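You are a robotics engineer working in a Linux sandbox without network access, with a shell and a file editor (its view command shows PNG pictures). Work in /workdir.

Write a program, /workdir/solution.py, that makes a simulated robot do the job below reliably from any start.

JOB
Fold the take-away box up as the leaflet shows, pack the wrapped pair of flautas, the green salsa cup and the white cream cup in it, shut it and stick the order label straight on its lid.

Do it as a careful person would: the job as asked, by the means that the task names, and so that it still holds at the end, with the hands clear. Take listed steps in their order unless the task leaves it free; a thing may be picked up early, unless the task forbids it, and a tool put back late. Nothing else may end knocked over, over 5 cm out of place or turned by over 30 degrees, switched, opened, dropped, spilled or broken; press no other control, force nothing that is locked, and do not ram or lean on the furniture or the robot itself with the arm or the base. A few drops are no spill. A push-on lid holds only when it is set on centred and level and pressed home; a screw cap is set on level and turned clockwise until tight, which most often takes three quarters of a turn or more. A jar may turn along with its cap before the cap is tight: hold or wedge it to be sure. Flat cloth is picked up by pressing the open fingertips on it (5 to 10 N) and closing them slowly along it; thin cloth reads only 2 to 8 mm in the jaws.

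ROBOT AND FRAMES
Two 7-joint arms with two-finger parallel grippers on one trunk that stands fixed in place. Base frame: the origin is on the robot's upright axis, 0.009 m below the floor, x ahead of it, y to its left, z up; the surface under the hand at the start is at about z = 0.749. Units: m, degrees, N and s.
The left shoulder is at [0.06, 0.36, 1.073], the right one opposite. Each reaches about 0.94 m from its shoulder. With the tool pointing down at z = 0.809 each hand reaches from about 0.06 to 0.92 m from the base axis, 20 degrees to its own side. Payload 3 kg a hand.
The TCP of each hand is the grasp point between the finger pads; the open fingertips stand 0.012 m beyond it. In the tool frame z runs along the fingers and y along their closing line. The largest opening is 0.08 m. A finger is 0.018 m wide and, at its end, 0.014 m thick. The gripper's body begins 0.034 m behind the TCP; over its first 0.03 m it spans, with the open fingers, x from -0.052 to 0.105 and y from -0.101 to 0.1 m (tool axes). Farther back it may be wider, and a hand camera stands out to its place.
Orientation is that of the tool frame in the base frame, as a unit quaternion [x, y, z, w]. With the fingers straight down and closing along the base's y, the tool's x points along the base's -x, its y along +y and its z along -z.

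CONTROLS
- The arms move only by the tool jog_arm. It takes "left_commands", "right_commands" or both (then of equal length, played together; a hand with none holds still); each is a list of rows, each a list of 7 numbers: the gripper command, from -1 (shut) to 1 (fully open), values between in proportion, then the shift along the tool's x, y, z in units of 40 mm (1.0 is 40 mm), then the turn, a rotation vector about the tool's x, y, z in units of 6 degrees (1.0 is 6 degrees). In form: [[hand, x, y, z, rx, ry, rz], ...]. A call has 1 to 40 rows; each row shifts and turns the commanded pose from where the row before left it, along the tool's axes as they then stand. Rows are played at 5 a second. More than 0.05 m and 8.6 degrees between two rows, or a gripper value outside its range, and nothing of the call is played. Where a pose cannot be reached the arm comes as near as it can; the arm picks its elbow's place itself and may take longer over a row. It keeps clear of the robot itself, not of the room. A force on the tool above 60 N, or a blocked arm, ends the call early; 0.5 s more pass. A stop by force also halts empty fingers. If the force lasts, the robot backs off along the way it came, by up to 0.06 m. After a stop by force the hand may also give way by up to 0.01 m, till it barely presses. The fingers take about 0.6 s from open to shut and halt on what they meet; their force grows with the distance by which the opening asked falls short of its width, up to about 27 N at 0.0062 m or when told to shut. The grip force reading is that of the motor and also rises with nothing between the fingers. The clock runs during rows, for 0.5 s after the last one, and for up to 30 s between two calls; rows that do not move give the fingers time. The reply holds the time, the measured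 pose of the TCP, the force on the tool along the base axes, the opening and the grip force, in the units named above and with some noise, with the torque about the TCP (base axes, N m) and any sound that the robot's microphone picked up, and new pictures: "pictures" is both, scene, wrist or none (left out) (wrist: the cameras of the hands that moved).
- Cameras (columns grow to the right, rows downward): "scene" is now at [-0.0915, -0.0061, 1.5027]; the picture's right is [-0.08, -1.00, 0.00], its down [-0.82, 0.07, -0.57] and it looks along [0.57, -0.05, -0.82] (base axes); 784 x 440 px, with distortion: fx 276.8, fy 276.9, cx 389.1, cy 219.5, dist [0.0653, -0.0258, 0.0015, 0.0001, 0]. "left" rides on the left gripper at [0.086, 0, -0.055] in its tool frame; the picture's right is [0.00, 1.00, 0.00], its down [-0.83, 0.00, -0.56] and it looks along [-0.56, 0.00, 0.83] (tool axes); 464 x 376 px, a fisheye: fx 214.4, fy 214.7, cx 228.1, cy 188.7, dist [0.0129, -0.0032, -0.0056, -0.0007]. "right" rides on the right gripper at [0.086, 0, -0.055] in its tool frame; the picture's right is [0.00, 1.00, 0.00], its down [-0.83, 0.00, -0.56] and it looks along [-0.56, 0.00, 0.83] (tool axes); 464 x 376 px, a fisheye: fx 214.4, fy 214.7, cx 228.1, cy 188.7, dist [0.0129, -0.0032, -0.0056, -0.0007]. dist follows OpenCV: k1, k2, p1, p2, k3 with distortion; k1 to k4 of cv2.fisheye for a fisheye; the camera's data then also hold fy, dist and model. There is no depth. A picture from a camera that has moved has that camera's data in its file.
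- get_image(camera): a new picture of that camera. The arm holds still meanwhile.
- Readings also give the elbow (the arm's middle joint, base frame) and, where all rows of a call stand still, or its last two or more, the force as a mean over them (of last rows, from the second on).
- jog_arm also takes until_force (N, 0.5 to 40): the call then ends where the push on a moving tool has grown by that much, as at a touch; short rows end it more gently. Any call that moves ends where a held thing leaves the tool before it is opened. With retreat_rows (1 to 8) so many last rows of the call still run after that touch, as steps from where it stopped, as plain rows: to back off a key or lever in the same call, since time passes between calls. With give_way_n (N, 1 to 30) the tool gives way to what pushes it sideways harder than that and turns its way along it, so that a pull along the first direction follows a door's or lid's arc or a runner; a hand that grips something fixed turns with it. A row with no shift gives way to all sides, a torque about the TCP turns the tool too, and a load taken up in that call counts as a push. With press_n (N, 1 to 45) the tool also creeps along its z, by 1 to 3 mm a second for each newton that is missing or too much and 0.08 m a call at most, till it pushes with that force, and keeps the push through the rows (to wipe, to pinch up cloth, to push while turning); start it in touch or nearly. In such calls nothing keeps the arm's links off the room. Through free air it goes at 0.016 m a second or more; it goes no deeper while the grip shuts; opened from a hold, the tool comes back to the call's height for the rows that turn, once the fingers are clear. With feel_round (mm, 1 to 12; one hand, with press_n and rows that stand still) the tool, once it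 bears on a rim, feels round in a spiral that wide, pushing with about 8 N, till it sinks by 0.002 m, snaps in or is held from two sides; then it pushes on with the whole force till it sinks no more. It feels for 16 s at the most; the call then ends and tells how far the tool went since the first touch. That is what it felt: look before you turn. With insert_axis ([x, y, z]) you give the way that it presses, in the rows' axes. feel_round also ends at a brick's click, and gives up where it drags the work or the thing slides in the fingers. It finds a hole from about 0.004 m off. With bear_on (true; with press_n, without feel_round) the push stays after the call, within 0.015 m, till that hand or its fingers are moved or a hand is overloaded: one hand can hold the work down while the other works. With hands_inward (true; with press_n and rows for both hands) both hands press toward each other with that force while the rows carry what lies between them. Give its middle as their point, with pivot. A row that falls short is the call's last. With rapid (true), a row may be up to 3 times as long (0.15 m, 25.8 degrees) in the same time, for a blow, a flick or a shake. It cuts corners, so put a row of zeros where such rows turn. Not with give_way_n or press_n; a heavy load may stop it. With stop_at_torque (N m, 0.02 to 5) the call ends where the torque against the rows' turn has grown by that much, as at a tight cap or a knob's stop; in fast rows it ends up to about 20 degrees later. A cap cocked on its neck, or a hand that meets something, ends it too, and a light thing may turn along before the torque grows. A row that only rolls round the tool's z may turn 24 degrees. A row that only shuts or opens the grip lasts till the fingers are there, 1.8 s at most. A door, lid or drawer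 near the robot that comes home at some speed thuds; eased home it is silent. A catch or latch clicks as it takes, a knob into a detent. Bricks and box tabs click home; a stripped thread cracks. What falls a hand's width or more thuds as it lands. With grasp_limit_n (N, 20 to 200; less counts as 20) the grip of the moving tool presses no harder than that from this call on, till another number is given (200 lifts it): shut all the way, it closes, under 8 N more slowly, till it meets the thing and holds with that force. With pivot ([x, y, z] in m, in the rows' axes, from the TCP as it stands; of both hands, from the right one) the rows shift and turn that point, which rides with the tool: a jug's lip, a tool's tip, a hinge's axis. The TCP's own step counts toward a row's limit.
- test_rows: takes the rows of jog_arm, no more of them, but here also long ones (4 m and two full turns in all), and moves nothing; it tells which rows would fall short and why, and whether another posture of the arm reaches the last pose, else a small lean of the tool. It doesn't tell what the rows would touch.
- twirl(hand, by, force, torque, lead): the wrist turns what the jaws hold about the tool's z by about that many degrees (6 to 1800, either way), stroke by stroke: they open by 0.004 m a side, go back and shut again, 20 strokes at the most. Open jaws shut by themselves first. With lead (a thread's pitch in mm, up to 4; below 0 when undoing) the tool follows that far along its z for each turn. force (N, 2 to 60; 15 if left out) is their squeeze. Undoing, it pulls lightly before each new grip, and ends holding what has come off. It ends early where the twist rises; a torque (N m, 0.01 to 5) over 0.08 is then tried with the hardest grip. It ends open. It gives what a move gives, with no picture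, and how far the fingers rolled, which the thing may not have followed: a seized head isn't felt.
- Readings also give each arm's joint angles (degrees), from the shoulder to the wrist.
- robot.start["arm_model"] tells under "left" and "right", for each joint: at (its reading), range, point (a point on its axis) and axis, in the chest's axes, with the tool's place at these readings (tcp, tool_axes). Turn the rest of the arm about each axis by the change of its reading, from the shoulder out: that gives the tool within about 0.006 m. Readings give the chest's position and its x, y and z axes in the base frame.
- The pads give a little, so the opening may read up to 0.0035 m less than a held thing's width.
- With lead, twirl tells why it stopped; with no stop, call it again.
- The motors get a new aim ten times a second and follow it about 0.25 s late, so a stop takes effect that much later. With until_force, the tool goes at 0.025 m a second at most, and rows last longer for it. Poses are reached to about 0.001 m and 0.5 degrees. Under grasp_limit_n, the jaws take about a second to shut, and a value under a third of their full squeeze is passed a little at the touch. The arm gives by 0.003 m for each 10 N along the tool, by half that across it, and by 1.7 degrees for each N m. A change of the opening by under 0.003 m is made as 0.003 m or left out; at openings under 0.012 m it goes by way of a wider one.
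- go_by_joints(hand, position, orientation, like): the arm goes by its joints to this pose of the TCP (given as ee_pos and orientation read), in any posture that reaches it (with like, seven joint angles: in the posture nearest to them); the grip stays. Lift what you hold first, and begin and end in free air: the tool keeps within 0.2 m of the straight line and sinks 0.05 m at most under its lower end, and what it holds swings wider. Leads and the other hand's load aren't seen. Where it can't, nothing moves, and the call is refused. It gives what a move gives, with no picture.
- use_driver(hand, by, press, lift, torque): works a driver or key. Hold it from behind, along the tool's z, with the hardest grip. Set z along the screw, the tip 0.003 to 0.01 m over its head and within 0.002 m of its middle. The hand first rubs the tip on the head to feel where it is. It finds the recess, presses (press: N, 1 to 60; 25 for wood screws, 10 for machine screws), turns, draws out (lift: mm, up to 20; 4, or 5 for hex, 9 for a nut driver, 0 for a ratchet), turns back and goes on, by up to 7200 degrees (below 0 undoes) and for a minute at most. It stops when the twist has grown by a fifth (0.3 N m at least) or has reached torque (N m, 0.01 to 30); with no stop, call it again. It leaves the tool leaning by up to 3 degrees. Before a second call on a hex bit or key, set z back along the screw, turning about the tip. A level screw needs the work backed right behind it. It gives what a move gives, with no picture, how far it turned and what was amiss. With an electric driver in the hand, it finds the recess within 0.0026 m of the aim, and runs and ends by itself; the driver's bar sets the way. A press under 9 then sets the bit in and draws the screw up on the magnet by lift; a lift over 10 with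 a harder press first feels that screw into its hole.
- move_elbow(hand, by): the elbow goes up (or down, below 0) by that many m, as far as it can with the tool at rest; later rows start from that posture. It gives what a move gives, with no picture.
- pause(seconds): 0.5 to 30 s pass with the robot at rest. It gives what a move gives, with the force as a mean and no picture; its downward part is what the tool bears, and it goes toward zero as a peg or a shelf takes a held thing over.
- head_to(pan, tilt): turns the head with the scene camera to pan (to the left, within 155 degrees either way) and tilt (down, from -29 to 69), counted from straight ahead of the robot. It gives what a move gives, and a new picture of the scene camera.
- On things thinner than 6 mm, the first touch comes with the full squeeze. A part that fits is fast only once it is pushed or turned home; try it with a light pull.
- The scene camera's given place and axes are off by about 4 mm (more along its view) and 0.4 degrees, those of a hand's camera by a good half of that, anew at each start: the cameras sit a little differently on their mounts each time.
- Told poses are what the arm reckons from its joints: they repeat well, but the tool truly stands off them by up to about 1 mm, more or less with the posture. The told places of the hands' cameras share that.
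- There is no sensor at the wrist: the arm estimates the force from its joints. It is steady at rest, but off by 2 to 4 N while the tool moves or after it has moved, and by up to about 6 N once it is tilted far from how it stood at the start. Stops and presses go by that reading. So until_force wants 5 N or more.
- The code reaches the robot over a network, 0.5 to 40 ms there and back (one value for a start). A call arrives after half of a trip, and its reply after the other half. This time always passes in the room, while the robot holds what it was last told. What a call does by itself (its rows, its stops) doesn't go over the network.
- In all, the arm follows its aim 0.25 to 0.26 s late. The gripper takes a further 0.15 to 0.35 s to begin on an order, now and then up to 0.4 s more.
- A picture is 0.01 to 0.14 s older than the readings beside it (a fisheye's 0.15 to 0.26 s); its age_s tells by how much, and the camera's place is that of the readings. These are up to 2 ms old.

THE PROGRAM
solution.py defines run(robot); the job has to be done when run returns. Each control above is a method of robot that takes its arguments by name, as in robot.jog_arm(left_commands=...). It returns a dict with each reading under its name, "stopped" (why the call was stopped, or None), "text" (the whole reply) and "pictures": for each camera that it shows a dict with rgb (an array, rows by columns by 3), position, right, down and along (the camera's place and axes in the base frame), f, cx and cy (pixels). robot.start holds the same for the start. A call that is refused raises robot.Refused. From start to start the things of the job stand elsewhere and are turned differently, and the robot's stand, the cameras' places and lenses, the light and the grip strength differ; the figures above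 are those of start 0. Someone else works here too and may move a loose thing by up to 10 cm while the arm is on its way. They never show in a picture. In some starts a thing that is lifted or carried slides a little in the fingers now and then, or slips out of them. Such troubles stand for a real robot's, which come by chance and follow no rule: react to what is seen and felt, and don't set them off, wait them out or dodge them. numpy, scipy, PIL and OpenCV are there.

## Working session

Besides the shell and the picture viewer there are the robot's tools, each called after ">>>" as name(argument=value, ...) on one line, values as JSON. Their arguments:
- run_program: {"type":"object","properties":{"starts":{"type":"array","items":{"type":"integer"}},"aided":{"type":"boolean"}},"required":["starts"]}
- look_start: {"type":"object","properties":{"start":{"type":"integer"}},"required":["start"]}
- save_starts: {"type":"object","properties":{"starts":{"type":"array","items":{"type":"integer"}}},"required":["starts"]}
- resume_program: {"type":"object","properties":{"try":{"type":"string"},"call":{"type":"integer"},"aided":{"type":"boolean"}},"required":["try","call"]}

Start 0 reads:
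t: 0.0
left_ee_pos: [0.4897, 0.2864, 1.0729]
left_orientation: [0.001, 1.0, 0.001, 0.001]
left_force: [0.0, 0.0, 0.0]
left_moment: [0.0, 0.0, 0.0]
left_gripper_width: 0.0799
left_grasp_force: 0.0
left_joint angles: [1.2, -19.5, 8.1, 139.0, 3.0, 60.3, 7.2]
left_elbow: [0.0311, 0.3491, 1.398]
right_ee_pos: [0.4818, -0.1789, 1.0885]
right_orientation: [0.0, 1.0, 0.0, 0.0]
right_force: [0.0, 0.0, 0.0]
right_moment: [0.0, 0.0, 0.0]
right_gripper_width: 0.0799
right_grasp_force: 0.0
right_joint angles: [13.9, -16.2, 8.8, 133.5, 2.7, 62.6, 21.0]
right_elbow: [0.0479, -0.3499, 1.3992]
chest position: [0.0001, -0.0, 1.0729]
chest axes: [[1.0, 0.0, 0.0], [0.0, 1.0, 0.0], [0.0, 0.0, 1.0]]
head pan, tilt: [-4.8, 55.0]
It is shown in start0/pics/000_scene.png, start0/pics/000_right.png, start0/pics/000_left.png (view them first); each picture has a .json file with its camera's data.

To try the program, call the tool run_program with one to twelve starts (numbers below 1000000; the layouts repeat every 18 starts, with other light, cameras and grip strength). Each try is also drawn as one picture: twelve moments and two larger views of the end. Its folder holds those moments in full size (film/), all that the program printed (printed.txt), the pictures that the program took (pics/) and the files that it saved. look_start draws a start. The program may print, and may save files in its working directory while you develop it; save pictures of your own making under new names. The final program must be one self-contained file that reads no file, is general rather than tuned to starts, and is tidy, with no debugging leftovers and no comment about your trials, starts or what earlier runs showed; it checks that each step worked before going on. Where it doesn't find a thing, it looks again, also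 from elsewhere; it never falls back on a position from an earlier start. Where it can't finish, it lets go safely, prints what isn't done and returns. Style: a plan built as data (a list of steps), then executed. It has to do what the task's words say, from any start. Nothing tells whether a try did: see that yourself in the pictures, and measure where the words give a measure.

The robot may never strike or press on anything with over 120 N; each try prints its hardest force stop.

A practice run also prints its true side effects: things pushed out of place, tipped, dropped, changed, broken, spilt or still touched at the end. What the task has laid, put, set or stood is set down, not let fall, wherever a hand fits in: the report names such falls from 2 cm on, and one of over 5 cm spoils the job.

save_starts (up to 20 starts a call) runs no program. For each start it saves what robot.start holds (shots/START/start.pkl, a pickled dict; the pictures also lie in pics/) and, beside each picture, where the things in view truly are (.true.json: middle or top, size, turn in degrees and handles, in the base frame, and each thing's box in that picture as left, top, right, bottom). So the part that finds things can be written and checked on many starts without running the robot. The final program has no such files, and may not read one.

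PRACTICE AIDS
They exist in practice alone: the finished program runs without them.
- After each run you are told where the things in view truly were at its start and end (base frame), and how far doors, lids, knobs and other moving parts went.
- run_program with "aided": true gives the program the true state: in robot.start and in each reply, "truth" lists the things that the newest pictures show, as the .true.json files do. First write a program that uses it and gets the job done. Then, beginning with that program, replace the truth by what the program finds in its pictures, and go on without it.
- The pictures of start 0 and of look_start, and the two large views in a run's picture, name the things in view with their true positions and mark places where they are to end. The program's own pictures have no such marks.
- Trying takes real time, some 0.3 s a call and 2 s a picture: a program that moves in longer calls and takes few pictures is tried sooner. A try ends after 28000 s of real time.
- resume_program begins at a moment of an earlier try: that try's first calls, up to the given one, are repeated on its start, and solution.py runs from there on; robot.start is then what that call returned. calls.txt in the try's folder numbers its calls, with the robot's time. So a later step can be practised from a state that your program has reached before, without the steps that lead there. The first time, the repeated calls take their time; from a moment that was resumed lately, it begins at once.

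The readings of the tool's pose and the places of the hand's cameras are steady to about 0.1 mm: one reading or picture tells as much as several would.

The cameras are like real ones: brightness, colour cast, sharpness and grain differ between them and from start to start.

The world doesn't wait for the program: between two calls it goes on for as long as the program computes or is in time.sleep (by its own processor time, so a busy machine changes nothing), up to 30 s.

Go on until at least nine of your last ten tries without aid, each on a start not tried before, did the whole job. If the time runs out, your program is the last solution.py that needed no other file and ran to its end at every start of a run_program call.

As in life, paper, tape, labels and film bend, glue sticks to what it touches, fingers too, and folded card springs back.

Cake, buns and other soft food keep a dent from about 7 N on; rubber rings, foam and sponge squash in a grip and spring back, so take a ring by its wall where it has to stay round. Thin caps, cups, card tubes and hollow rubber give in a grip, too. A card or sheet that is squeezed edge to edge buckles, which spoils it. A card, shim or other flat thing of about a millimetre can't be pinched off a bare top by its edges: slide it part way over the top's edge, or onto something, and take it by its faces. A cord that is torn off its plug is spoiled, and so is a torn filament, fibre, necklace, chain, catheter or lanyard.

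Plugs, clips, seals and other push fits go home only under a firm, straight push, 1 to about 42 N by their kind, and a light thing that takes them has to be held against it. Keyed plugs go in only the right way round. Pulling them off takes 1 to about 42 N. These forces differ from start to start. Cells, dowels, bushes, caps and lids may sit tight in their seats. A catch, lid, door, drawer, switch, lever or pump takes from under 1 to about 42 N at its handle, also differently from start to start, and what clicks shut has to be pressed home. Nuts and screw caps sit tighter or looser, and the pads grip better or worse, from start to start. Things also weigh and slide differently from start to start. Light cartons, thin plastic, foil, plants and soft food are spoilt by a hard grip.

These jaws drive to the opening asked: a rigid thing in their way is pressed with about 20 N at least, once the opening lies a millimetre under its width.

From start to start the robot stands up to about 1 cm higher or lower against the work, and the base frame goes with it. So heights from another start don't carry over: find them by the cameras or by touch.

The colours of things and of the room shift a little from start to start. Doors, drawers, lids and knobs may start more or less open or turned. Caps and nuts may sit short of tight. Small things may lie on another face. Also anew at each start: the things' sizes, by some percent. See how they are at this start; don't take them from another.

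```bash
cd /workdir && ls -laR . | head -50 && cat start0/pics/*.json; nproc; free -g
```

```text
.:
total 16
drwxr-xr-x  4 agent agent 4096 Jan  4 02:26 .
drwxr-xr-x 22 root  root  4096 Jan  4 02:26 ..
drwxr-xr-x  2 agent agent 4096 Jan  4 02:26 pics
drwxr-xr-x  3 agent agent 4096 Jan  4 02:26 start0

./pics:
total 8
drwxr-xr-x 2 agent agent 4096 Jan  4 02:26 .
drwxr-xr-x 4 agent agent 4096 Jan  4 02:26 ..

./start0:
total 12
drwxr-xr-x 3 agent agent 4096 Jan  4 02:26 .
drwxr-xr-x 4 agent agent 4096 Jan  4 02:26 ..
drwxr-xr-x 2 agent agent 4096 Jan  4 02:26 pics

./start0/pics:
total 1064
drwxr-xr-x 2 agent agent   4096 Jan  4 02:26 .
drwxr-xr-x 3 agent agent   4096 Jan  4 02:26 ..
-rw-r--r-- 1 agent agent    273 Jan  1  1970 000_left.json
-rw-r--r-- 1 agent agent 256311 Jan  1  1970 000_left.png
-rw-r--r-- 1 agent agent    272 Jan  1  1970 000_right.json
-rw-r--r-- 1 agent agent 244324 Jan  1  1970 000_right.png
-rw-r--r-- 1 agent agent    278 Jan  1  1970 000_scene.json
-rw-r--r-- 1 agent agent 564901 Jan  1  1970 000_scene.png
{"position": [0.4048, 0.2869, 1.1268], "right": [0.0017, 1.0, 0.0013], "down": [0.8254, -0.0022, 0.5646], "along": [0.5646, 0.0001, -0.8254], "f": 214.4, "cx": 228.1, "cy": 188.7, "fy": 214.7, "dist": [0.0129, -0.0032, -0.0056, -0.0007], "model": "fisheye", "age_s": 0.162}{"position": [0.3968, -0.1794, 1.1433], "right": [-0.0008, 1.0, 0.0005], "down": [0.8258, 0.0003, 0.564], "along": [0.564, 0.0008, -0.8258], "f": 214.4, "cx": 228.1, "cy": 188.7, "fy": 214.7, "dist": [0.0129, -0.0032, -0.0056, -0.0007], "model": "fisheye", "age_s": 0.169}{"position": [-0.0915, -0.0061, 1.5027], "right": [-0.0836, -0.9965, 0.0], "down": [-0.8161, 0.0684, -0.5739], "along": [0.5719, -0.048, -0.8189], "f": 276.8, "cx": 389.1, "cy": 219.5, "fy": 276.9, "dist": [0.0653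, -0.0258, 0.0015, 0.0001, 0], "model": "radial", "age_s": 0.039}2
               total        used        free      shared  buff/cache   available
Mem:               3           0           3           0           0           3
Swap:              0           0           0
```

View /workdir/start0/pics/000_scene.png

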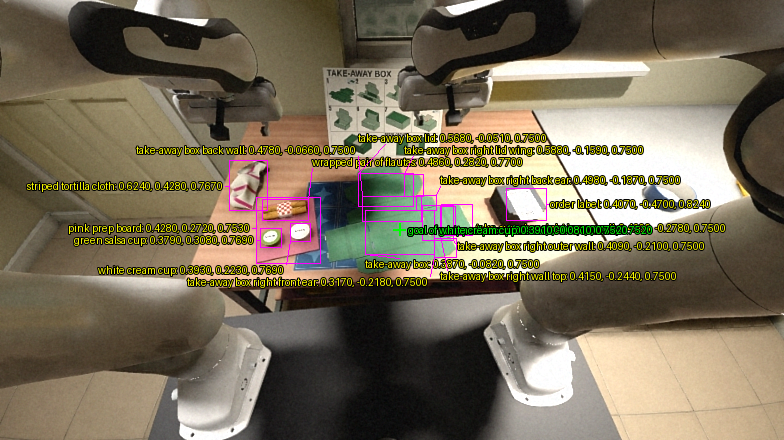

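View /workdir/start0/pics/000_right.png

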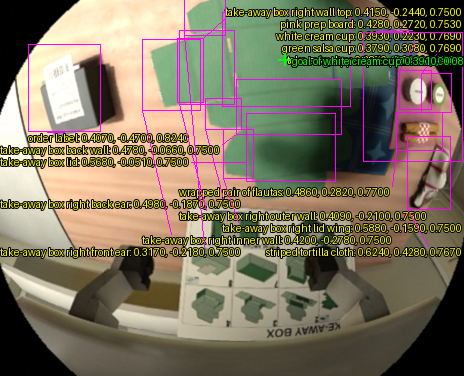

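View /workdir/start0/pics/000_left.png

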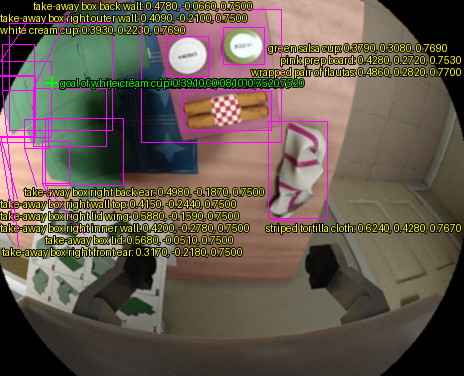

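>>> save_starts(starts=[0,1,2,3,4,5])

```text
shots/0: start.pkl, pics/000_scene.true.json, pics/000_right.true.json, pics/000_left.true.json
shots/1: start.pkl, pics/000_scene.true.json, pics/000_right.true.json, pics/000_left.true.json
shots/2: start.pkl, pics/000_scene.true.json, pics/000_right.true.json, pics/000_left.true.json
shots/3: start.pkl, pics/000_scene.true.json, pics/000_right.true.json, pics/000_left.true.json
shots/4: start.pkl, pics/000_scene.true.json, pics/000_right.true.json, pics/000_left.true.json
shots/5: start.pkl, pics/000_scene.true.json, pics/000_right.true.json, pics/000_left.true.json
```

```bash
cd /workdir && ls -R shots/0; python3 -c "
import json,pickle
d=json.load(open('shots/0/pics/000_scene.true.json'))
print(type(d))
for x in (d if isinstance(d,list) else d.items()): print(x)
s=pickle.load(open('shots/0/start.pkl','rb'))
for k,v in s.items():
    if k!='pictures': print(k,v)
for k,v in s['pictures'].items():
    print(k,{a:(b if a!='rgb' else b.shape) for a,b in v.items()})
"; python3 -c "import sys;print(sys.version)"; pip list 2>/dev/null
```

```text
shots/0:
pics
start.pkl

shots/0/pics:
000_left.json
000_left.png
000_left.true.json
000_right.json
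000_right.png
000_right.true.json
000_scene.json
000_scene.png
000_scene.true.json
<class 'dict'>
('time_s', 0.0)
('things', [{'name': 'take-away box', 'centre': [0.387, -0.082, 0.75], 'size': [0.196, 0.123, 0.003], 'yaw': -80.0, 'tilt': 0, 'foot_top_z': [0.749, 0.752], 'box': [365, 210, 434, 254]}, {'name': 'wrapped pair of flautas', 'centre': [0.486, 0.282, 0.77], 'size': [0.132, 0.05, 0.026], 'yaw': -81.0, 'tilt': 0, 'foot_top_z': [0.757, 0.783], 'box': [262, 199, 308, 220]}, {'name': 'take-away box inside', 'top': [0.391, -0.081, 0.752], 'size': [0.152, 0.096], 'yaw': -80.0}, {'name': 'green salsa cup', 'centre': [0.379, 0.308, 0.769], 'size': [0.058, 0.058, 0.025], 'yaw': -81.0, 'tilt': 0, 'foot_top_z': [0.757, 0.782], 'box': [260, 228, 281, 247]}, {'name': 'white cream cup', 'centre': [0.393, 0.223, 0.769], 'size': [0.058, 0.058, 0.025], 'yaw': -81.0, 'tilt': 0, 'foot_top_z': [0.757, 0.782], 'box': [290, 223, 310, 241]}, {'name': 'order label', 'centre': [0.407, -0.47, 0.824], 'size': [0.076, 0.114, 0.0], 'yaw': -85.0, 'tilt': 0, 'foot_top_z': [0.823, 0.824], 'box': [506, 188, 546, 220]}, {'name': 'pink prep board', 'centre': [0.428, 0.272, 0.753], 'size': [0.182, 0.213, 0.009], 'yaw': -81.0, 'tilt': 0, 'foot_top_z': [0.749, 0.757], 'box': [256, 197, 320, 263]}, {'name': 'take-away box right back ear', 'centre': [0.498, -0.187, 0.75], 'handles': [[0.498, -0.209, 0.75]], 'moves': 'turns', 'axis': [-0.99, -0.17, 0.0], 'pivot': [0.495, -0.159, 0.75], 'now': 0.0, 'shut_open': [90.0, 0.0], 'box': [416, 195, 436, 210]}, {'name': 'take-away box right outer wall', 'centre': [0.409, -0.21, 0.75], 'moves': 'turns', 'axis': [-0.99, -0.17, 0.0], 'pivot': [0.403, -0.179, 0.75], 'now': 0.0, 'shut_open': [90.0, 0.0], 'box': [422, 205, 453, 240]}, {'name': 'take-away box right wall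 top', 'centre': [0.415, -0.244, 0.75], 'moves': 'turns', 'axis': [-0.99, -0.17, 0.0], 'pivot': [0.414, -0.241, 0.75], 'now': 0.0, 'shut_open': [90.0, 0.0], 'box': [440, 206, 455, 235]}, {'name': 'take-away box right lid wing', 'centre': [0.588, -0.159, 0.75], 'handles': [[0.605, -0.179, 0.75]], 'moves': 'turns', 'axis': [-0.99, -0.17, 0.0], 'pivot': [0.582, -0.137, 0.75], 'now': 0.0, 'shut_open': [90.0, 0.0], 'box': [404, 174, 423, 196]}, {'name': 'take-away box back wall', 'centre': [0.478, -0.066, 0.75], 'moves': 'turns', 'axis': [0.17, -0.99, 0.0], 'pivot': [0.447, -0.071, 0.75], 'now': -0.0, 'shut_open': [90.0, 0.0], 'box': [362, 196, 421, 221]}, {'name': 'take-away box right inner wall', 'centre': [0.42, -0.278, 0.75], 'handles': [[0.424, -0.301, 0.75]], 'moves': 'turns', 'axis': [-0.99, -0.17, 0.0], 'pivot': [0.415, -0.247, 0.75], 'now': 0.0, 'shut_open': [90.0, 0.0], 'box': [441, 204, 472, 235]}, {'name': 'striped tortilla cloth', 'centre': [0.624, 0.428, 0.767], 'corners': [[0.508, 0.398, 0.753], [0.728, 0.387, 0.753], [0.728, 0.418, 0.763], [0.54, 0.473, 0.757]], 'top_z': 0.808, 'own_corners': [[0.728, 0.387, 0.753], [0.68, 0.469, 0.755], [0.574, 0.402, 0.756], [0.661, 0.422, 0.771]], 'lies_open': 0.19, 'box': [229, 160, 267, 210]}, {'name': 'take-away box lid', 'centre': [0.568, -0.051, 0.75], 'moves': 'turns', 'axis': [0.17, -0.99, 0.0], 'pivot': [0.509, -0.061, 0.75], 'now': -0.0, 'shut_open': [90.0, 0.0], 'box': [358, 173, 413, 206]}, {'name': 'take-away box right front ear', 'centre': [0.317, -0.218, 0.75], 'handles': [[0.325, -0.239, 0.75]], 'moves': 'turns', 'axis': [-0.99, -0.17, 0.0], 'pivot': [0.31, -0.191, 0.75], 'now': -0.0, 'shut_open': [90.0, 0.0], 'box': [434, 238, 456, 257]}])
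stopped None
text t: 0.0
left_ee_pos: [0.4897, 0.2864, 1.0729]
left_orientation: [0.001, 1.0, 0.001, 0.001]
left_force: [0.0, 0.0, 0.0]
left_moment: [0.0, 0.0, 0.0]
left_gripper_width: 0.0799
left_grasp_force: 0.0
left_joint angles: [1.2, -19.5, 8.1, 139.0, 3.0, 60.3, 7.2]
left_elbow: [0.0311, 0.3491, 1.398]
right_ee_pos: [0.4818, -0.1789, 1.0885]
right_orientation: [0.0, 1.0, 0.0, 0.0]
right_force: [0.0, 0.0, 0.0]
right_moment: [0.0, 0.0, 0.0]
right_gripper_width: 0.0799
right_grasp_force: 0.0
right_joint angles: [13.9, -16.2, 8.8, 133.5, 2.7, 62.6, 21.0]
right_elbow: [0.0479, -0.3499, 1.3992]
chest position: [0.0001, -0.0, 1.0729]
chest axes: [[1.0, 0.0, 0.0], [0.0, 1.0, 0.0], [0.0, 0.0, 1.0]]
head pan, tilt: [-4.8, 55.0]
t 0.0
left_ee_pos [0.4897, 0.2864, 1.0729]
left_orientation [0.001, 1.0, 0.001, 0.001]
left_force [0.0, 0.0, 0.0]
left_moment [0.0, 0.0, 0.0]
left_gripper_width 0.0799
left_grasp_force 0.0
left_joint angles [1.2, -19.5, 8.1, 139.0, 3.0, 60.3, 7.2]
left_elbow [0.0311, 0.3491, 1.398]
right_ee_pos [0.4818, -0.1789, 1.0885]
right_orientation [0.0, 1.0, 0.0, 0.0]
right_force [0.0, 0.0, 0.0]
right_moment [0.0, 0.0, 0.0]
right_gripper_width 0.0799
right_grasp_force 0.0
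right_joint angles [13.9, -16.2, 8.8, 133.5, 2.7, 62.6, 21.0]
right_elbow [0.0479, -0.3499, 1.3992]
chest position [0.0001, -0.0, 1.0729]
chest axes [[1.0, 0.0, 0.0], [0.0, 1.0, 0.0], [0.0, 0.0, 1.0]]
head pan, tilt [-4.8, 55.0]
arm_model {'left': {'at': [1.16, -19.49, 8.1, 139.02, 3.02, 60.28, 7.2], 'range': [[-164.0, 164.0], [-99.0, 99.0], [-164.0, 164.0], [6.0, 174.0], [-164.0, 164.0], [-33.0, 179.0], [-209.0, 119.0]], 'point': [[0.06, 0.36, 0.0], [0.06, 0.36, 0.0], [-0.0454, 0.3621, 0.2979], [0.0313, 0.3489, 0.3251], [0.4022, 0.2972, 0.2066], [0.4022, 0.2972, 0.2066], [0.4896, 0.2861, 0.0997]], 'axis': [[0.0, 0.0, -1.0], [0.0202, 0.9998, 0.0], [0.3336, -0.0067, -0.9427], [0.1528, 0.9871, 0.047], [-0.8619, 0.1098, 0.4951], [0.1271, 0.9919, 0.0013], [-0.0009, -0.0012, 1.0]], 'slides': [False, False, False, False, False, False, False], 'tcp': [0.4897, 0.2863, -0.0003], 'tool_axes': [[-1.0, 0.0018, -0.0009], [0.0018, 1.0, 0.0012], [0.0009, 0.0012, -1.0]]}, 'right': {'at': [13.89, -16.18, 8.76, 133.47, 2.75, 62.55, 21.01], 'range': [[-164.0, 164.0], [-99.0, 99.0], [-164.0, 164.0], [6.0, 174.0], [-164.0, 164.0], [-33.0, 179.0], [-209.0, 119.0]], 'point': [[0.06, -0.36, 0.0], [0.06, -0.36, 0.0], [-0.0255, -0.3811, 0.3035], [0.0475, -0.3501, 0.3262], [0.3996, -0.2104, 0.2224], [0.3996, -0.2104, 0.2224], [0.4817, -0.1788, 0.1154]], 'axis': [[0.0, 0.0, 1.0], [-0.2401, 0.9707, 0.0], [-0.2705, -0.0669, 0.9604], [-0.3794, 0.9243, -0.0425], [0.8283, 0.3188, -0.4608], [-0.3592, 0.9333, 0.0001], [0.0001, 0.0001, -1.0]], 'slides': [False, False, False, False, False, False, False], 'tcp': [0.4817, -0.1788, 0.0154], 'tool_axes': [[-1.0, -0.0006, -0.0001], [-0.0006, 1.0, 0.0001], [0.0001, 0.0001, -1.0]]}}
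scene {'position': array([-0.0915, -0.0061,  1.5027]), 'right': array([-0.0836, -0.9965,  0.    ]), 'down': array([-0.8161,  0.0684, -0.5739]), 'along': array([ 0.5719, -0.048 , -0.8189]), 'f': 276.8, 'cx': 389.1, 'cy': 219.5, 'fy': 276.9, 'dist': array([ 0.0653, -0.0258,  0.0015,  0.0001,  0.    ]), 'model': 'radial', 'age_s': 0.039, 'rgb': (440, 784, 3)}
right {'position': array([ 0.3968, -0.1794,  1.1433]), 'right': array([-8.e-04,  1.e+00,  5.e-04]), 'down': array([8.258e-01, 3.000e-04, 5.640e-01]), 'along': array([ 5.640e-01,  8.000e-04, -8.258e-01]), 'f': 214.4, 'cx': 228.1, 'cy': 188.7, 'fy': 214.7, 'dist': array([ 0.0129, -0.0032, -0.0056, -0.0007]), 'model': 'fisheye', 'age_s': 0.169, 'rgb': (376, 464, 3)}
left {'position': array([0.4048, 0.2869, 1.1268]), 'right': array([0.0017, 1.    , 0.0013]), 'down': array([ 0.8254, -0.0022,  0.5646]), 'along': array([ 5.646e-01,  1.000e-04, -8.254e-01]), 'f': 214.4, 'cx': 228.1, 'cy': 188.7, 'fy': 214.7, 'dist': array([ 0.0129, -0.0032, -0.0056, -0.0007]), 'model': 'fisheye', 'age_s': 0.162, 'rgb': (376, 464, 3)}
3.13.15 (main, Aug  5 2026, 12:25:43) [GCC 15.3.0]
```

```bash
cd /workdir && mkdir -p tmp && python3 -c "
import pickle, cv2, numpy as np
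print(cv2.__version__, np.__version__)
for i in range(6):
    s=pickle.load(open(f'shots/{i}/start.pkl','rb'))
    im=s['pictures']['scene']['rgb']
    c=im[40:320,200:600]
    cv2.imwrite(f'tmp/s{i}.png',cv2.resize(c,None,fx=3.5,fy=3.5,interpolation=cv2.INTER_CUBIC)[...,::-1])
"; python3 -c "import scipy, PIL; print(scipy.__version__)"; python3 -c "import matplotlib"; python3 -c "import mujoco"; python3 -c "import torch"; which gcc g++
```

```text
4.12.0 2.3.5
1.16.1Traceback (most recent call last):
  File "<string>", line 1, in <module>
    import matplotlib
ModuleNotFoundError: No module named 'matplotlib'
Traceback (most recent call last):
  File "<string>", line 1, in <module>
    import torch
ModuleNotFoundError: No module named 'torch'
which: no gcc in (/usr/local/sbin:/usr/local/bin:/usr/sbin:/usr/bin:/sbin:/bin)
which: no g++ in (/usr/local/sbin:/usr/local/bin:/usr/sbin:/usr/bin:/sbin:/bin)
```

View /workdir/tmp/s0.png

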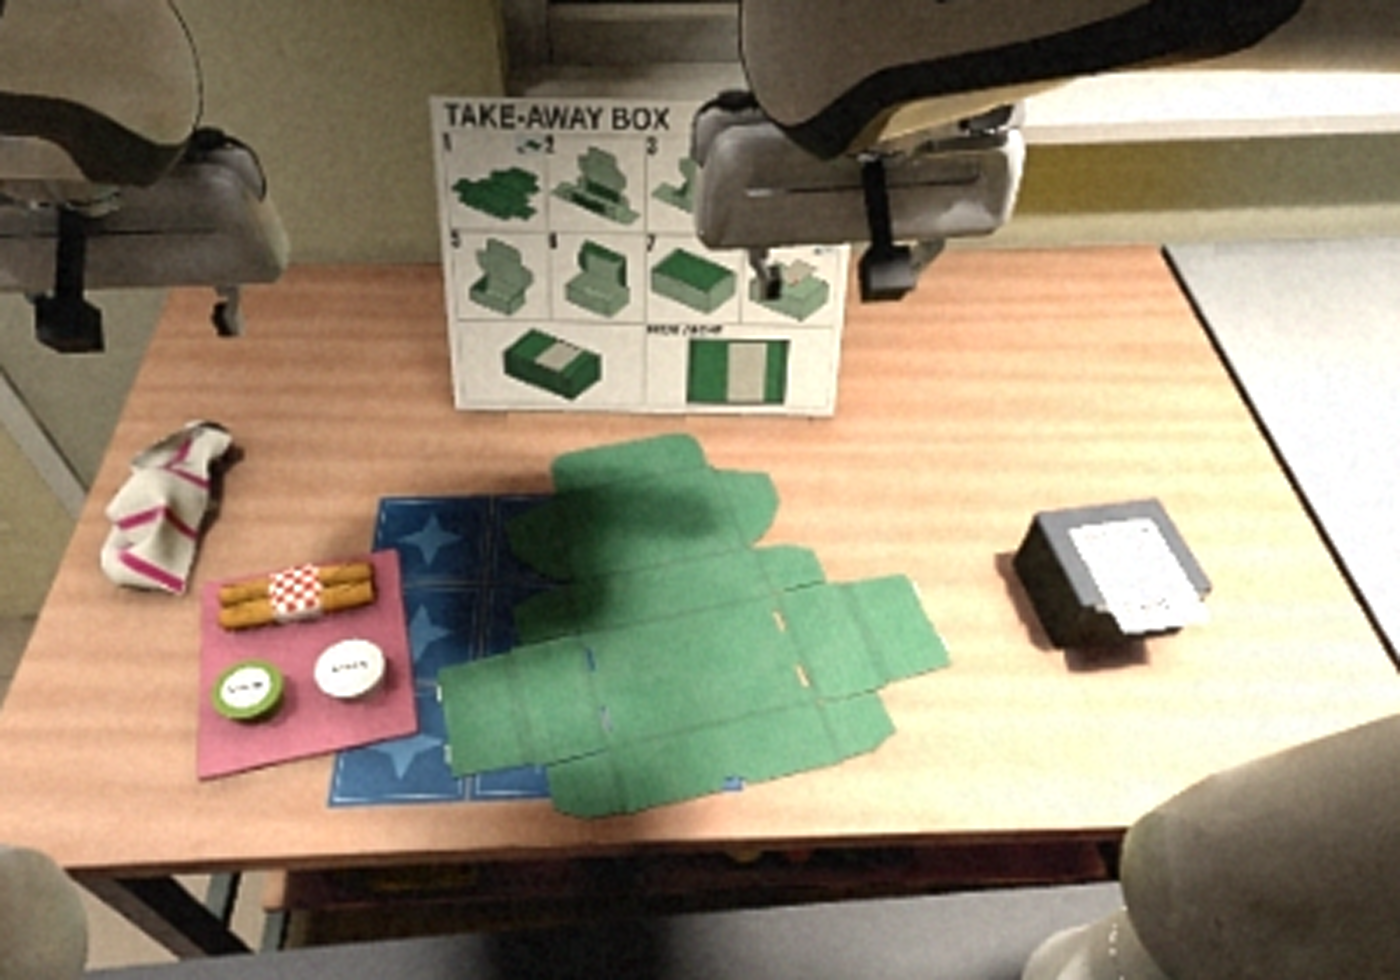

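```bash
cd /workdir && python3 -c "import mujoco; print(mujoco.__version__)"; python3 -c "
import cv2, numpy as np, pickle, json
ims=[]
for i in range(6):
    s=pickle.load(open(f'shots/{i}/start.pkl','rb'))
    ims.append(s['pictures']['scene']['rgb'])
    print('---',i, s['left_ee_pos'], s['right_ee_pos'], s['head pan, tilt'])
    d=json.load(open(f'shots/{i}/pics/000_scene.true.json'))
    for t in d['things']:
        t.pop('box',None); print(t)
g=np.vstack([np.hstack(ims[0:2]),np.hstack(ims[2:4]),np.hstack(ims[4:6])])
cv2.imwrite('tmp/g.png',g[...,::-1])
"
```

```text
3.10.0
--- 0 [0.4897, 0.2864, 1.0729] [0.4818, -0.1789, 1.0885] [-4.8, 55.0]
{'name': 'take-away box', 'centre': [0.387, -0.082, 0.75], 'size': [0.196, 0.123, 0.003], 'yaw': -80.0, 'tilt': 0, 'foot_top_z': [0.749, 0.752]}
{'name': 'wrapped pair of flautas', 'centre': [0.486, 0.282, 0.77], 'size': [0.132, 0.05, 0.026], 'yaw': -81.0, 'tilt': 0, 'foot_top_z': [0.757, 0.783]}
{'name': 'take-away box inside', 'top': [0.391, -0.081, 0.752], 'size': [0.152, 0.096], 'yaw': -80.0}
{'name': 'green salsa cup', 'centre': [0.379, 0.308, 0.769], 'size': [0.058, 0.058, 0.025], 'yaw': -81.0, 'tilt': 0, 'foot_top_z': [0.757, 0.782]}
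{'name': 'white cream cup', 'centre': [0.393, 0.223, 0.769], 'size': [0.058, 0.058, 0.025], 'yaw': -81.0, 'tilt': 0, 'foot_top_z': [0.757, 0.782]}
{'name': 'order label', 'centre': [0.407, -0.47, 0.824], 'size': [0.076, 0.114, 0.0], 'yaw': -85.0, 'tilt': 0, 'foot_top_z': [0.823, 0.824]}
{'name': 'pink prep board', 'centre': [0.428, 0.272, 0.753], 'size': [0.182, 0.213, 0.009], 'yaw': -81.0, 'tilt': 0, 'foot_top_z': [0.749, 0.757]}
{'name': 'take-away box right back ear', 'centre': [0.498, -0.187, 0.75], 'handles': [[0.498, -0.209, 0.75]], 'moves': 'turns', 'axis': [-0.99, -0.17, 0.0], 'pivot': [0.495, -0.159, 0.75], 'now': 0.0, 'shut_open': [90.0, 0.0]}
{'name': 'take-away box right outer wall', 'centre': [0.409, -0.21, 0.75], 'moves': 'turns', 'axis': [-0.99, -0.17, 0.0], 'pivot': [0.403, -0.179, 0.75], 'now': 0.0, 'shut_open': [90.0, 0.0]}
{'name': 'take-away box right wall top', 'centre': [0.415, -0.244, 0.75], 'moves': 'turns', 'axis': [-0.99, -0.17, 0.0], 'pivot': [0.414, -0.241, 0.75], 'now': 0.0, 'shut_open': [90.0, 0.0]}
{'name': 'take-away box right lid wing', 'centre': [0.588, -0.159, 0.75], 'handles': [[0.605, -0.179, 0.75]], 'moves': 'turns', 'axis': [-0.99, -0.17, 0.0], 'pivot': [0.582, -0.137, 0.75], 'now': 0.0, 'shut_open': [90.0, 0.0]}
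{'name': 'take-away box back wall', 'centre': [0.478, -0.066, 0.75], 'moves': 'turns', 'axis': [0.17, -0.99, 0.0], 'pivot': [0.447, -0.071, 0.75], 'now': -0.0, 'shut_open': [90.0, 0.0]}
{'name': 'take-away box right inner wall', 'centre': [0.42, -0.278, 0.75], 'handles': [[0.424, -0.301, 0.75]], 'moves': 'turns', 'axis': [-0.99, -0.17, 0.0], 'pivot': [0.415, -0.247, 0.75], 'now': 0.0, 'shut_open': [90.0, 0.0]}
{'name': 'striped tortilla cloth', 'centre': [0.624, 0.428, 0.767], 'corners': [[0.508, 0.398, 0.753], [0.728, 0.387, 0.753], [0.728, 0.418, 0.763], [0.54, 0.473, 0.757]], 'top_z': 0.808, 'own_corners': [[0.728, 0.387, 0.753], [0.68, 0.469, 0.755], [0.574, 0.402, 0.756], [0.661, 0.422, 0.771]], 'lies_open': 0.19}
{'name': 'take-away box lid', 'centre': [0.568, -0.051, 0.75], 'moves': 'turns', 'axis': [0.17, -0.99, 0.0], 'pivot': [0.509, -0.061, 0.75], 'now': -0.0, 'shut_open': [90.0, 0.0]}
{'name': 'take-away box right front ear', 'centre': [0.317, -0.218, 0.75], 'handles': [[0.325, -0.239, 0.75]], 'moves': 'turns', 'axis': [-0.99, -0.17, 0.0], 'pivot': [0.31, -0.191, 0.75], 'now': -0.0, 'shut_open': [90.0, 0.0]}
--- 1 [0.5464, 0.1216, 1.028] [0.3966, -0.3556, 1.0651] [-17.0, 50.4]
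{'name': 'take-away box', 'centre': [0.5, -0.256, 0.743], 'size': [0.196, 0.123, 0.003], 'yaw': -62.0, 'tilt': 0, 'foot_top_z': [0.741, 0.744]}
{'name': 'wrapped pair of flautas', 'centre': [0.57, 0.17, 0.762], 'size': [0.132, 0.05, 0.026], 'yaw': -91.0, 'tilt': 0, 'foot_top_z': [0.749, 0.775]}
{'name': 'take-away box inside', 'top': [0.504, -0.255, 0.744], 'size': [0.152, 0.096], 'yaw': -62.0}
{'name': 'green salsa cup', 'centre': [0.477, 0.214, 0.762], 'size': [0.054, 0.054, 0.025], 'yaw': -91.0, 'tilt': 0, 'foot_top_z': [0.749, 0.774]}
{'name': 'white cream cup', 'centre': [0.475, 0.13, 0.762], 'size': [0.054, 0.054, 0.025], 'yaw': -91.0, 'tilt': 0, 'foot_top_z': [0.749, 0.774]}
{'name': 'order label', 'centre': [0.431, -0.565, 0.817], 'size': [0.076, 0.114, 0.0], 'yaw': -98.0, 'tilt': 0, 'foot_top_z': [0.816, 0.817]}
{'name': 'pink prep board', 'centre': [0.516, 0.171, 0.745], 'size': [0.179, 0.199, 0.008], 'yaw': -91.0, 'tilt': 0, 'foot_top_z': [0.741, 0.749]}
{'name': 'take-away box front wall', 'centre': [0.418, -0.3, 0.743], 'moves': 'turns', 'axis': [-0.46, 0.89, 0.0], 'pivot': [0.446, -0.285, 0.743], 'now': 0.0, 'shut_open': [90.0, 0.0]}
{'name': 'take-away box right front ear', 'centre': [0.476, -0.407, 0.743], 'handles': [[0.49, -0.425, 0.743]], 'moves': 'turns', 'axis': [-0.89, -0.46, 0.0], 'pivot': [0.461, -0.384, 0.743], 'now': -0.0, 'shut_open': [90.0, 0.0]}
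{'name': 'take-away box left lid wing', 'centre': [0.613, -0.073, 0.743], 'handles': [[0.614, -0.047, 0.743]], 'moves': 'turns', 'axis': [0.89, 0.46, 0.0], 'pivot': [0.622, -0.095, 0.743], 'now': 0.0, 'shut_open': [90.0, 0.0]}
{'name': 'take-away box right outer wall', 'centre': [0.561, -0.372, 0.743], 'moves': 'turns', 'axis': [-0.89, -0.46, 0.0], 'pivot': [0.546, -0.344, 0.743], 'now': 0.0, 'shut_open': [90.0, 0.0]}
{'name': 'label feeder', 'centre': [0.456, -0.568, 0.779], 'size': [0.12, 0.118, 0.075], 'yaw': -98.0, 'tilt': 0, 'foot_top_z': [0.741, 0.816]}
{'name': 'take-away box left front ear', 'centre': [0.362, -0.191, 0.743], 'handles': [[0.356, -0.169, 0.743]], 'moves': 'turns', 'axis': [0.89, 0.46, 0.0], 'pivot': [0.373, -0.216, 0.743], 'now': -0.0, 'shut_open': [90.0, 0.0]}
{'name': 'take-away box left back ear', 'centre': [0.525, -0.105, 0.743], 'handles': [[0.511, -0.088, 0.743]], 'moves': 'turns', 'axis': [0.89, 0.46, 0.0], 'pivot': [0.539, -0.129, 0.743], 'now': 0.0, 'shut_open': [90.0, 0.0]}
{'name': 'take-away box right wall top', 'centre': [0.577, -0.402, 0.743], 'moves': 'turns', 'axis': [-0.89, -0.46, 0.0], 'pivot': [0.575, -0.399, 0.743], 'now': 0.0, 'shut_open': [90.0, 0.0]}
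{'name': 'take-away box left inner wall', 'centre': [0.408, -0.08, 0.743], 'handles': [[0.397, -0.06, 0.743]], 'moves': 'turns', 'axis': [0.89, 0.46, 0.0], 'pivot': [0.422, -0.108, 0.743], 'now': 0.0, 'shut_open': [90.0, 0.0]}
--- 2 [0.4085, 0.0368, 1.0752] [0.4459, -0.4163, 0.9977] [-13.2, 50.7]
{'name': 'take-away box', 'centre': [0.484, -0.249, 0.751], 'size': [0.196, 0.123, 0.003], 'yaw': -120.0, 'tilt': 0, 'foot_top_z': [0.75, 0.753]}
{'name': 'wrapped pair of flautas', 'centre': [0.453, 0.158, 0.77], 'size': [0.132, 0.05, 0.026], 'yaw': 64.0, 'tilt': 0, 'foot_top_z': [0.757, 0.783]}
{'name': 'take-away box inside', 'top': [0.487, -0.251, 0.753], 'size': [0.152, 0.096], 'yaw': -120.0}
{'name': 'green salsa cup', 'centre': [0.526, 0.074, 0.769], 'size': [0.057, 0.057, 0.024], 'yaw': 64.0, 'tilt': 0, 'foot_top_z': [0.757, 0.781]}
{'name': 'white cream cup', 'centre': [0.563, 0.151, 0.769], 'size': [0.057, 0.057, 0.024], 'yaw': 64.0, 'tilt': 0, 'foot_top_z': [0.757, 0.781]}
{'name': 'order label', 'centre': [0.526, -0.589, 0.825], 'size': [0.076, 0.114, 0.0], 'yaw': -68.0, 'tilt': 0, 'foot_top_z': [0.824, 0.826]}
{'name': 'take-away box right wall top', 'centre': [0.4, -0.391, 0.751], 'moves': 'turns', 'axis': [-0.86, 0.51, 0.0], 'pivot': [0.402, -0.388, 0.751], 'now': 0.0, 'shut_open': [90.0, 0.0]}
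{'name': 'take-away box right back ear', 'centre': [0.501, -0.401, 0.751], 'handles': [[0.486, -0.418, 0.751]], 'moves': 'turns', 'axis': [-0.86, 0.51, 0.0], 'pivot': [0.517, -0.378, 0.751], 'now': 0.0, 'shut_open': [90.0, 0.0]}
{'name': 'take-away box right outer wall', 'centre': [0.418, -0.361, 0.751], 'moves': 'turns', 'axis': [-0.86, 0.51, 0.0], 'pivot': [0.434, -0.334, 0.751], 'now': 0.0, 'shut_open': [90.0, 0.0]}
{'name': 'take-away box right inner wall', 'centre': [0.383, -0.42, 0.751], 'handles': [[0.371, -0.44, 0.751]], 'moves': 'turns', 'axis': [-0.86, 0.51, 0.0], 'pivot': [0.399, -0.394, 0.751], 'now': 0.0, 'shut_open': [90.0, 0.0]}
{'name': 'take-away box right lid wing', 'centre': [0.588, -0.438, 0.751], 'handles': [[0.587, -0.464, 0.751]], 'moves': 'turns', 'axis': [-0.86, 0.51, 0.0], 'pivot': [0.597, -0.417, 0.751], 'now': 0.0, 'shut_open': [90.0, 0.0]}
{'name': 'label feeder', 'centre': [0.55, -0.579, 0.787], 'size': [0.12, 0.118, 0.075], 'yaw': -68.0, 'tilt': 0, 'foot_top_z': [0.75, 0.825]}
{'name': 'take-away box right front ear', 'centre': [0.343, -0.308, 0.751], 'handles': [[0.335, -0.329, 0.751]], 'moves': 'turns', 'axis': [-0.86, 0.51, 0.0], 'pivot': [0.355, -0.283, 0.751], 'now': -0.0, 'shut_open': [90.0, 0.0]}
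{'name': 'take-away box back wall', 'centre': [0.564, -0.296, 0.751], 'moves': 'turns', 'axis': [-0.51, -0.86, 0.0], 'pivot': [0.537, -0.28, 0.751], 'now': -0.0, 'shut_open': [90.0, 0.0]}
{'name': 'take-away box lid', 'centre': [0.643, -0.342, 0.751], 'moves': 'turns', 'axis': [-0.51, -0.86, 0.0], 'pivot': [0.591, -0.312, 0.751], 'now': 0.0, 'shut_open': [90.0, 0.0]}
{'name': 'take-away box front wall', 'centre': [0.404, -0.202, 0.751], 'moves': 'turns', 'axis': [0.51, 0.86, 0.0], 'pivot': [0.431, -0.218, 0.751], 'now': 0.0, 'shut_open': [90.0, 0.0]}
--- 3 [0.5158, 0.2809, 0.9883] [0.662, -0.1586, 1.0026] [-6.0, 55.7]
{'name': 'take-away box', 'centre': [0.405, -0.004, 0.738], 'size': [0.196, 0.123, 0.003], 'yaw': -112.0, 'tilt': 0, 'foot_top_z': [0.737, 0.74]}
{'name': 'wrapped pair of flautas', 'centre': [0.313, 0.335, 0.758], 'size': [0.132, 0.05, 0.026], 'yaw': 85.0, 'tilt': 0, 'foot_top_z': [0.745, 0.771]}
{'name': 'take-away box inside', 'top': [0.408, -0.006, 0.74], 'size': [0.152, 0.096], 'yaw': -112.0}
{'name': 'green salsa cup', 'centre': [0.408, 0.286, 0.757], 'size': [0.05, 0.05, 0.026], 'yaw': 85.0, 'tilt': 0, 'foot_top_z': [0.745, 0.77]}
{'name': 'white cream cup', 'centre': [0.415, 0.367, 0.757], 'size': [0.05, 0.05, 0.026], 'yaw': 85.0, 'tilt': 0, 'foot_top_z': [0.745, 0.77]}
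{'name': 'order label', 'centre': [0.51, -0.446, 0.812], 'size': [0.076, 0.114, 0.0], 'yaw': -47.0, 'tilt': 0, 'foot_top_z': [0.811, 0.812]}
{'name': 'take-away box tuck flap', 'centre': [0.657, -0.106, 0.738], 'handles': [[0.676, -0.113, 0.738]], 'moves': 'turns', 'axis': [-0.37, -0.93, 0.0], 'pivot': [0.631, -0.095, 0.738], 'now': -0.0, 'shut_open': [90.0, 0.0]}
{'name': 'take-away box left inner wall', 'centre': [0.479, 0.181, 0.738], 'handles': [[0.488, 0.202, 0.738]], 'moves': 'turns', 'axis': [0.93, -0.37, 0.0], 'pivot': [0.468, 0.152, 0.738], 'now': 0.0, 'shut_open': [90.0, 0.0]}
{'name': 'take-away box left wall top', 'centre': [0.466, 0.149, 0.738], 'moves': 'turns', 'axis': [0.93, -0.37, 0.0], 'pivot': [0.465, 0.146, 0.738], 'now': 0.0, 'shut_open': [90.0, 0.0]}
{'name': 'pink prep board', 'centre': [0.37, 0.33, 0.741], 'size': [0.173, 0.208, 0.008], 'yaw': 85.0, 'tilt': 0, 'foot_top_z': [0.737, 0.745]}
{'name': 'take-away box lid', 'centre': [0.576, -0.073, 0.738], 'moves': 'turns', 'axis': [-0.37, -0.93, 0.0], 'pivot': [0.52, -0.051, 0.738], 'now': -0.0, 'shut_open': [90.0, 0.0]}
{'name': 'take-away box right lid wing', 'centre': [0.535, -0.176, 0.738], 'handles': [[0.539, -0.202, 0.738]], 'moves': 'turns', 'axis': [-0.93, 0.37, 0.0], 'pivot': [0.542, -0.153, 0.738], 'now': 0.0, 'shut_open': [90.0, 0.0]}
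{'name': 'take-away box left outer wall', 'centre': [0.453, 0.117, 0.738], 'moves': 'turns', 'axis': [0.93, -0.37, 0.0], 'pivot': [0.441, 0.087, 0.738], 'now': 0.0, 'shut_open': [90.0, 0.0]}
{'name': 'take-away box left front ear', 'centre': [0.365, 0.144, 0.738], 'handles': [[0.377, 0.163, 0.738]], 'moves': 'turns', 'axis': [0.93, -0.37, 0.0], 'pivot': [0.353, 0.119, 0.738], 'now': -0.0, 'shut_open': [90.0, 0.0]}
{'name': 'take-away box left back ear', 'centre': [0.535, 0.075, 0.738], 'handles': [[0.54, 0.097, 0.738]], 'moves': 'turns', 'axis': [0.93, -0.37, 0.0], 'pivot': [0.527, 0.049, 0.738], 'now': 0.0, 'shut_open': [90.0, 0.0]}
{'name': 'striped tortilla cloth', 'centre': [0.578, 0.501, 0.755], 'corners': [[0.469, 0.453, 0.741], [0.688, 0.477, 0.741], [0.683, 0.508, 0.751], [0.488, 0.532, 0.745]], 'top_z': 0.796, 'own_corners': [[0.688, 0.477, 0.741], [0.628, 0.551, 0.743], [0.534, 0.468, 0.744], [0.616, 0.501, 0.759]], 'lies_open': 0.19}
--- 4 [0.5015, 0.4345, 0.9957] [0.6653, -0.1853, 1.0753] [-4.6, 52.8]
{'name': 'take-away box', 'centre': [0.425, -0.015, 0.746], 'size': [0.196, 0.123, 0.003], 'yaw': -76.0, 'tilt': 0, 'foot_top_z': [0.744, 0.747]}
{'name': 'wrapped pair of flautas', 'centre': [0.558, 0.384, 0.766], 'size': [0.132, 0.05, 0.026], 'yaw': -82.0, 'tilt': 0, 'foot_top_z': [0.753, 0.779]}
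{'name': 'take-away box inside', 'top': [0.429, -0.014, 0.747], 'size': [0.152, 0.096], 'yaw': -76.0}
{'name': 'green salsa cup', 'centre': [0.46, 0.411, 0.765], 'size': [0.052, 0.052, 0.025], 'yaw': -82.0, 'tilt': 0, 'foot_top_z': [0.753, 0.778]}
{'name': 'white cream cup', 'centre': [0.47, 0.332, 0.765], 'size': [0.052, 0.052, 0.025], 'yaw': -82.0, 'tilt': 0, 'foot_top_z': [0.753, 0.778]}
{'name': 'order label', 'centre': [0.485, -0.372, 0.819], 'size': [0.076, 0.114, 0.0], 'yaw': -89.0, 'tilt': 0, 'foot_top_z': [0.819, 0.82]}
{'name': 'pink prep board', 'centre': [0.504, 0.377, 0.748], 'size': [0.169, 0.198, 0.009], 'yaw': -82.0, 'tilt': 0, 'foot_top_z': [0.744, 0.753]}
{'name': 'striped tortilla cloth', 'centre': [0.73, 0.521, 0.762], 'corners': [[0.614, 0.495, 0.748], [0.833, 0.476, 0.748], [0.834, 0.508, 0.758], [0.648, 0.569, 0.752]], 'top_z': 0.804, 'own_corners': [[0.833, 0.476, 0.748], [0.788, 0.56, 0.751], [0.68, 0.497, 0.752], [0.767, 0.514, 0.767]], 'lies_open': 0.19}
{'name': 'take-away box right lid wing', 'centre': [0.632, -0.078, 0.746], 'handles': [[0.65, -0.097, 0.746]], 'moves': 'turns', 'axis': [-0.97, -0.24, 0.0], 'pivot': [0.623, -0.056, 0.746], 'now': 0.0, 'shut_open': [90.0, 0.0]}
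{'name': 'take-away box right back ear', 'centre': [0.544, -0.112, 0.746], 'handles': [[0.545, -0.134, 0.746]], 'moves': 'turns', 'axis': [-0.97, -0.24, 0.0], 'pivot': [0.539, -0.085, 0.746], 'now': 0.0, 'shut_open': [90.0, 0.0]}
{'name': 'box leaflet', 'centre': [0.891, -0.002, 0.877], 'size': [0.42, 0.193, 0.265], 'yaw': -90.0, 'tilt': 0, 'foot_top_z': [0.744, 1.009]}
{'name': 'label feeder', 'centre': [0.511, -0.372, 0.782], 'size': [0.12, 0.118, 0.075], 'yaw': -89.0, 'tilt': 0, 'foot_top_z': [0.744, 0.819]}
{'name': 'take-away box left inner wall', 'centre': [0.377, 0.178, 0.746], 'handles': [[0.372, 0.201, 0.746]], 'moves': 'turns', 'axis': [0.97, 0.24, 0.0], 'pivot': [0.385, 0.148, 0.746], 'now': 0.0, 'shut_open': [90.0, 0.0]}
{'name': 'take-away box right inner wall', 'centre': [0.473, -0.209, 0.746], 'handles': [[0.478, -0.231, 0.746]], 'moves': 'turns', 'axis': [-0.97, -0.24, 0.0], 'pivot': [0.465, -0.178, 0.746], 'now': 0.0, 'shut_open': [90.0, 0.0]}
{'name': 'take-away box right wall top', 'centre': [0.465, -0.175, 0.746], 'moves': 'turns', 'axis': [-0.97, -0.24, 0.0], 'pivot': [0.464, -0.172, 0.746], 'now': 0.0, 'shut_open': [90.0, 0.0]}
{'name': 'take-away box right outer wall', 'centre': [0.456, -0.141, 0.746], 'moves': 'turns', 'axis': [-0.97, -0.24, 0.0], 'pivot': [0.449, -0.111, 0.746], 'now': 0.0, 'shut_open': [90.0, 0.0]}
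--- 5 [0.6137, 0.1911, 1.0209] [0.5745, -0.3504, 1.0082] [-12.2, 55.3]
{'name': 'take-away box', 'centre': [0.393, -0.104, 0.746], 'size': [0.196, 0.123, 0.003], 'yaw': -121.0, 'tilt': 0, 'foot_top_z': [0.745, 0.748]}
{'name': 'wrapped pair of flautas', 'centre': [0.416, 0.273, 0.766], 'size': [0.132, 0.05, 0.026], 'yaw': 8.0, 'tilt': 0, 'foot_top_z': [0.753, 0.779]}
{'name': 'take-away box inside', 'top': [0.396, -0.106, 0.748], 'size': [0.152, 0.096], 'yaw': -121.0}
{'name': 'green salsa cup', 'centre': [0.389, 0.175, 0.766], 'size': [0.053, 0.053, 0.026], 'yaw': 8.0, 'tilt': 0, 'foot_top_z': [0.753, 0.78]}
{'name': 'white cream cup', 'centre': [0.469, 0.186, 0.766], 'size': [0.053, 0.053, 0.026], 'yaw': 8.0, 'tilt': 0, 'foot_top_z': [0.753, 0.78]}
{'name': 'order label', 'centre': [0.417, -0.53, 0.82], 'size': [0.076, 0.114, 0.0], 'yaw': -77.0, 'tilt': 0, 'foot_top_z': [0.819, 0.821]}
{'name': 'take-away box right lid wing', 'centre': [0.495, -0.294, 0.746], 'handles': [[0.494, -0.32, 0.746]], 'moves': 'turns', 'axis': [-0.86, 0.51, 0.0], 'pivot': [0.505, -0.273, 0.746], 'now': 0.0, 'shut_open': [90.0, 0.0]}
{'name': 'take-away box tuck flap', 'centre': [0.626, -0.244, 0.746], 'handles': [[0.643, -0.254, 0.746]], 'moves': 'turns', 'axis': [-0.51, -0.86, 0.0], 'pivot': [0.602, -0.23, 0.746], 'now': -0.0, 'shut_open': [90.0, 0.0]}
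{'name': 'take-away box lid', 'centre': [0.551, -0.199, 0.746], 'moves': 'turns', 'axis': [-0.51, -0.86, 0.0], 'pivot': [0.499, -0.168, 0.746], 'now': -0.0, 'shut_open': [90.0, 0.0]}
{'name': 'label feeder', 'centre': [0.443, -0.524, 0.782], 'size': [0.12, 0.118, 0.075], 'yaw': -77.0, 'tilt': 0, 'foot_top_z': [0.745, 0.82]}
{'name': 'take-away box right back ear', 'centre': [0.408, -0.256, 0.746], 'handles': [[0.394, -0.273, 0.746]], 'moves': 'turns', 'axis': [-0.86, 0.51, 0.0], 'pivot': [0.424, -0.234, 0.746], 'now': 0.0, 'shut_open': [90.0, 0.0]}
{'name': 'take-away box left inner wall', 'centre': [0.495, 0.067, 0.746], 'handles': [[0.507, 0.087, 0.746]], 'moves': 'turns', 'axis': [0.86, -0.51, 0.0], 'pivot': [0.479, 0.04, 0.746], 'now': 0.0, 'shut_open': [90.0, 0.0]}
{'name': 'striped tortilla cloth', 'centre': [0.602, 0.394, 0.763], 'corners': [[0.49, 0.353, 0.749], [0.71, 0.364, 0.749], [0.707, 0.395, 0.759], [0.514, 0.43, 0.753]], 'top_z': 0.804, 'own_corners': [[0.71, 0.364, 0.749], [0.654, 0.441, 0.752], [0.556, 0.364, 0.752], [0.64, 0.392, 0.767]], 'lies_open': 0.19}
{'name': 'pink prep board', 'centre': [0.423, 0.22, 0.749], 'size': [0.172, 0.197, 0.008], 'yaw': 8.0, 'tilt': 0, 'foot_top_z': [0.745, 0.753]}
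{'name': 'take-away box left wall top', 'centre': [0.477, 0.037, 0.746], 'moves': 'turns', 'axis': [0.86, -0.51, 0.0], 'pivot': [0.476, 0.034, 0.746], 'now': 0.0, 'shut_open': [90.0, 0.0]}
{'name': 'take-away box back wall', 'centre': [0.473, -0.152, 0.746], 'moves': 'turns', 'axis': [-0.51, -0.86, 0.0], 'pivot': [0.445, -0.136, 0.746], 'now': -0.0, 'shut_open': [90.0, 0.0]}
```

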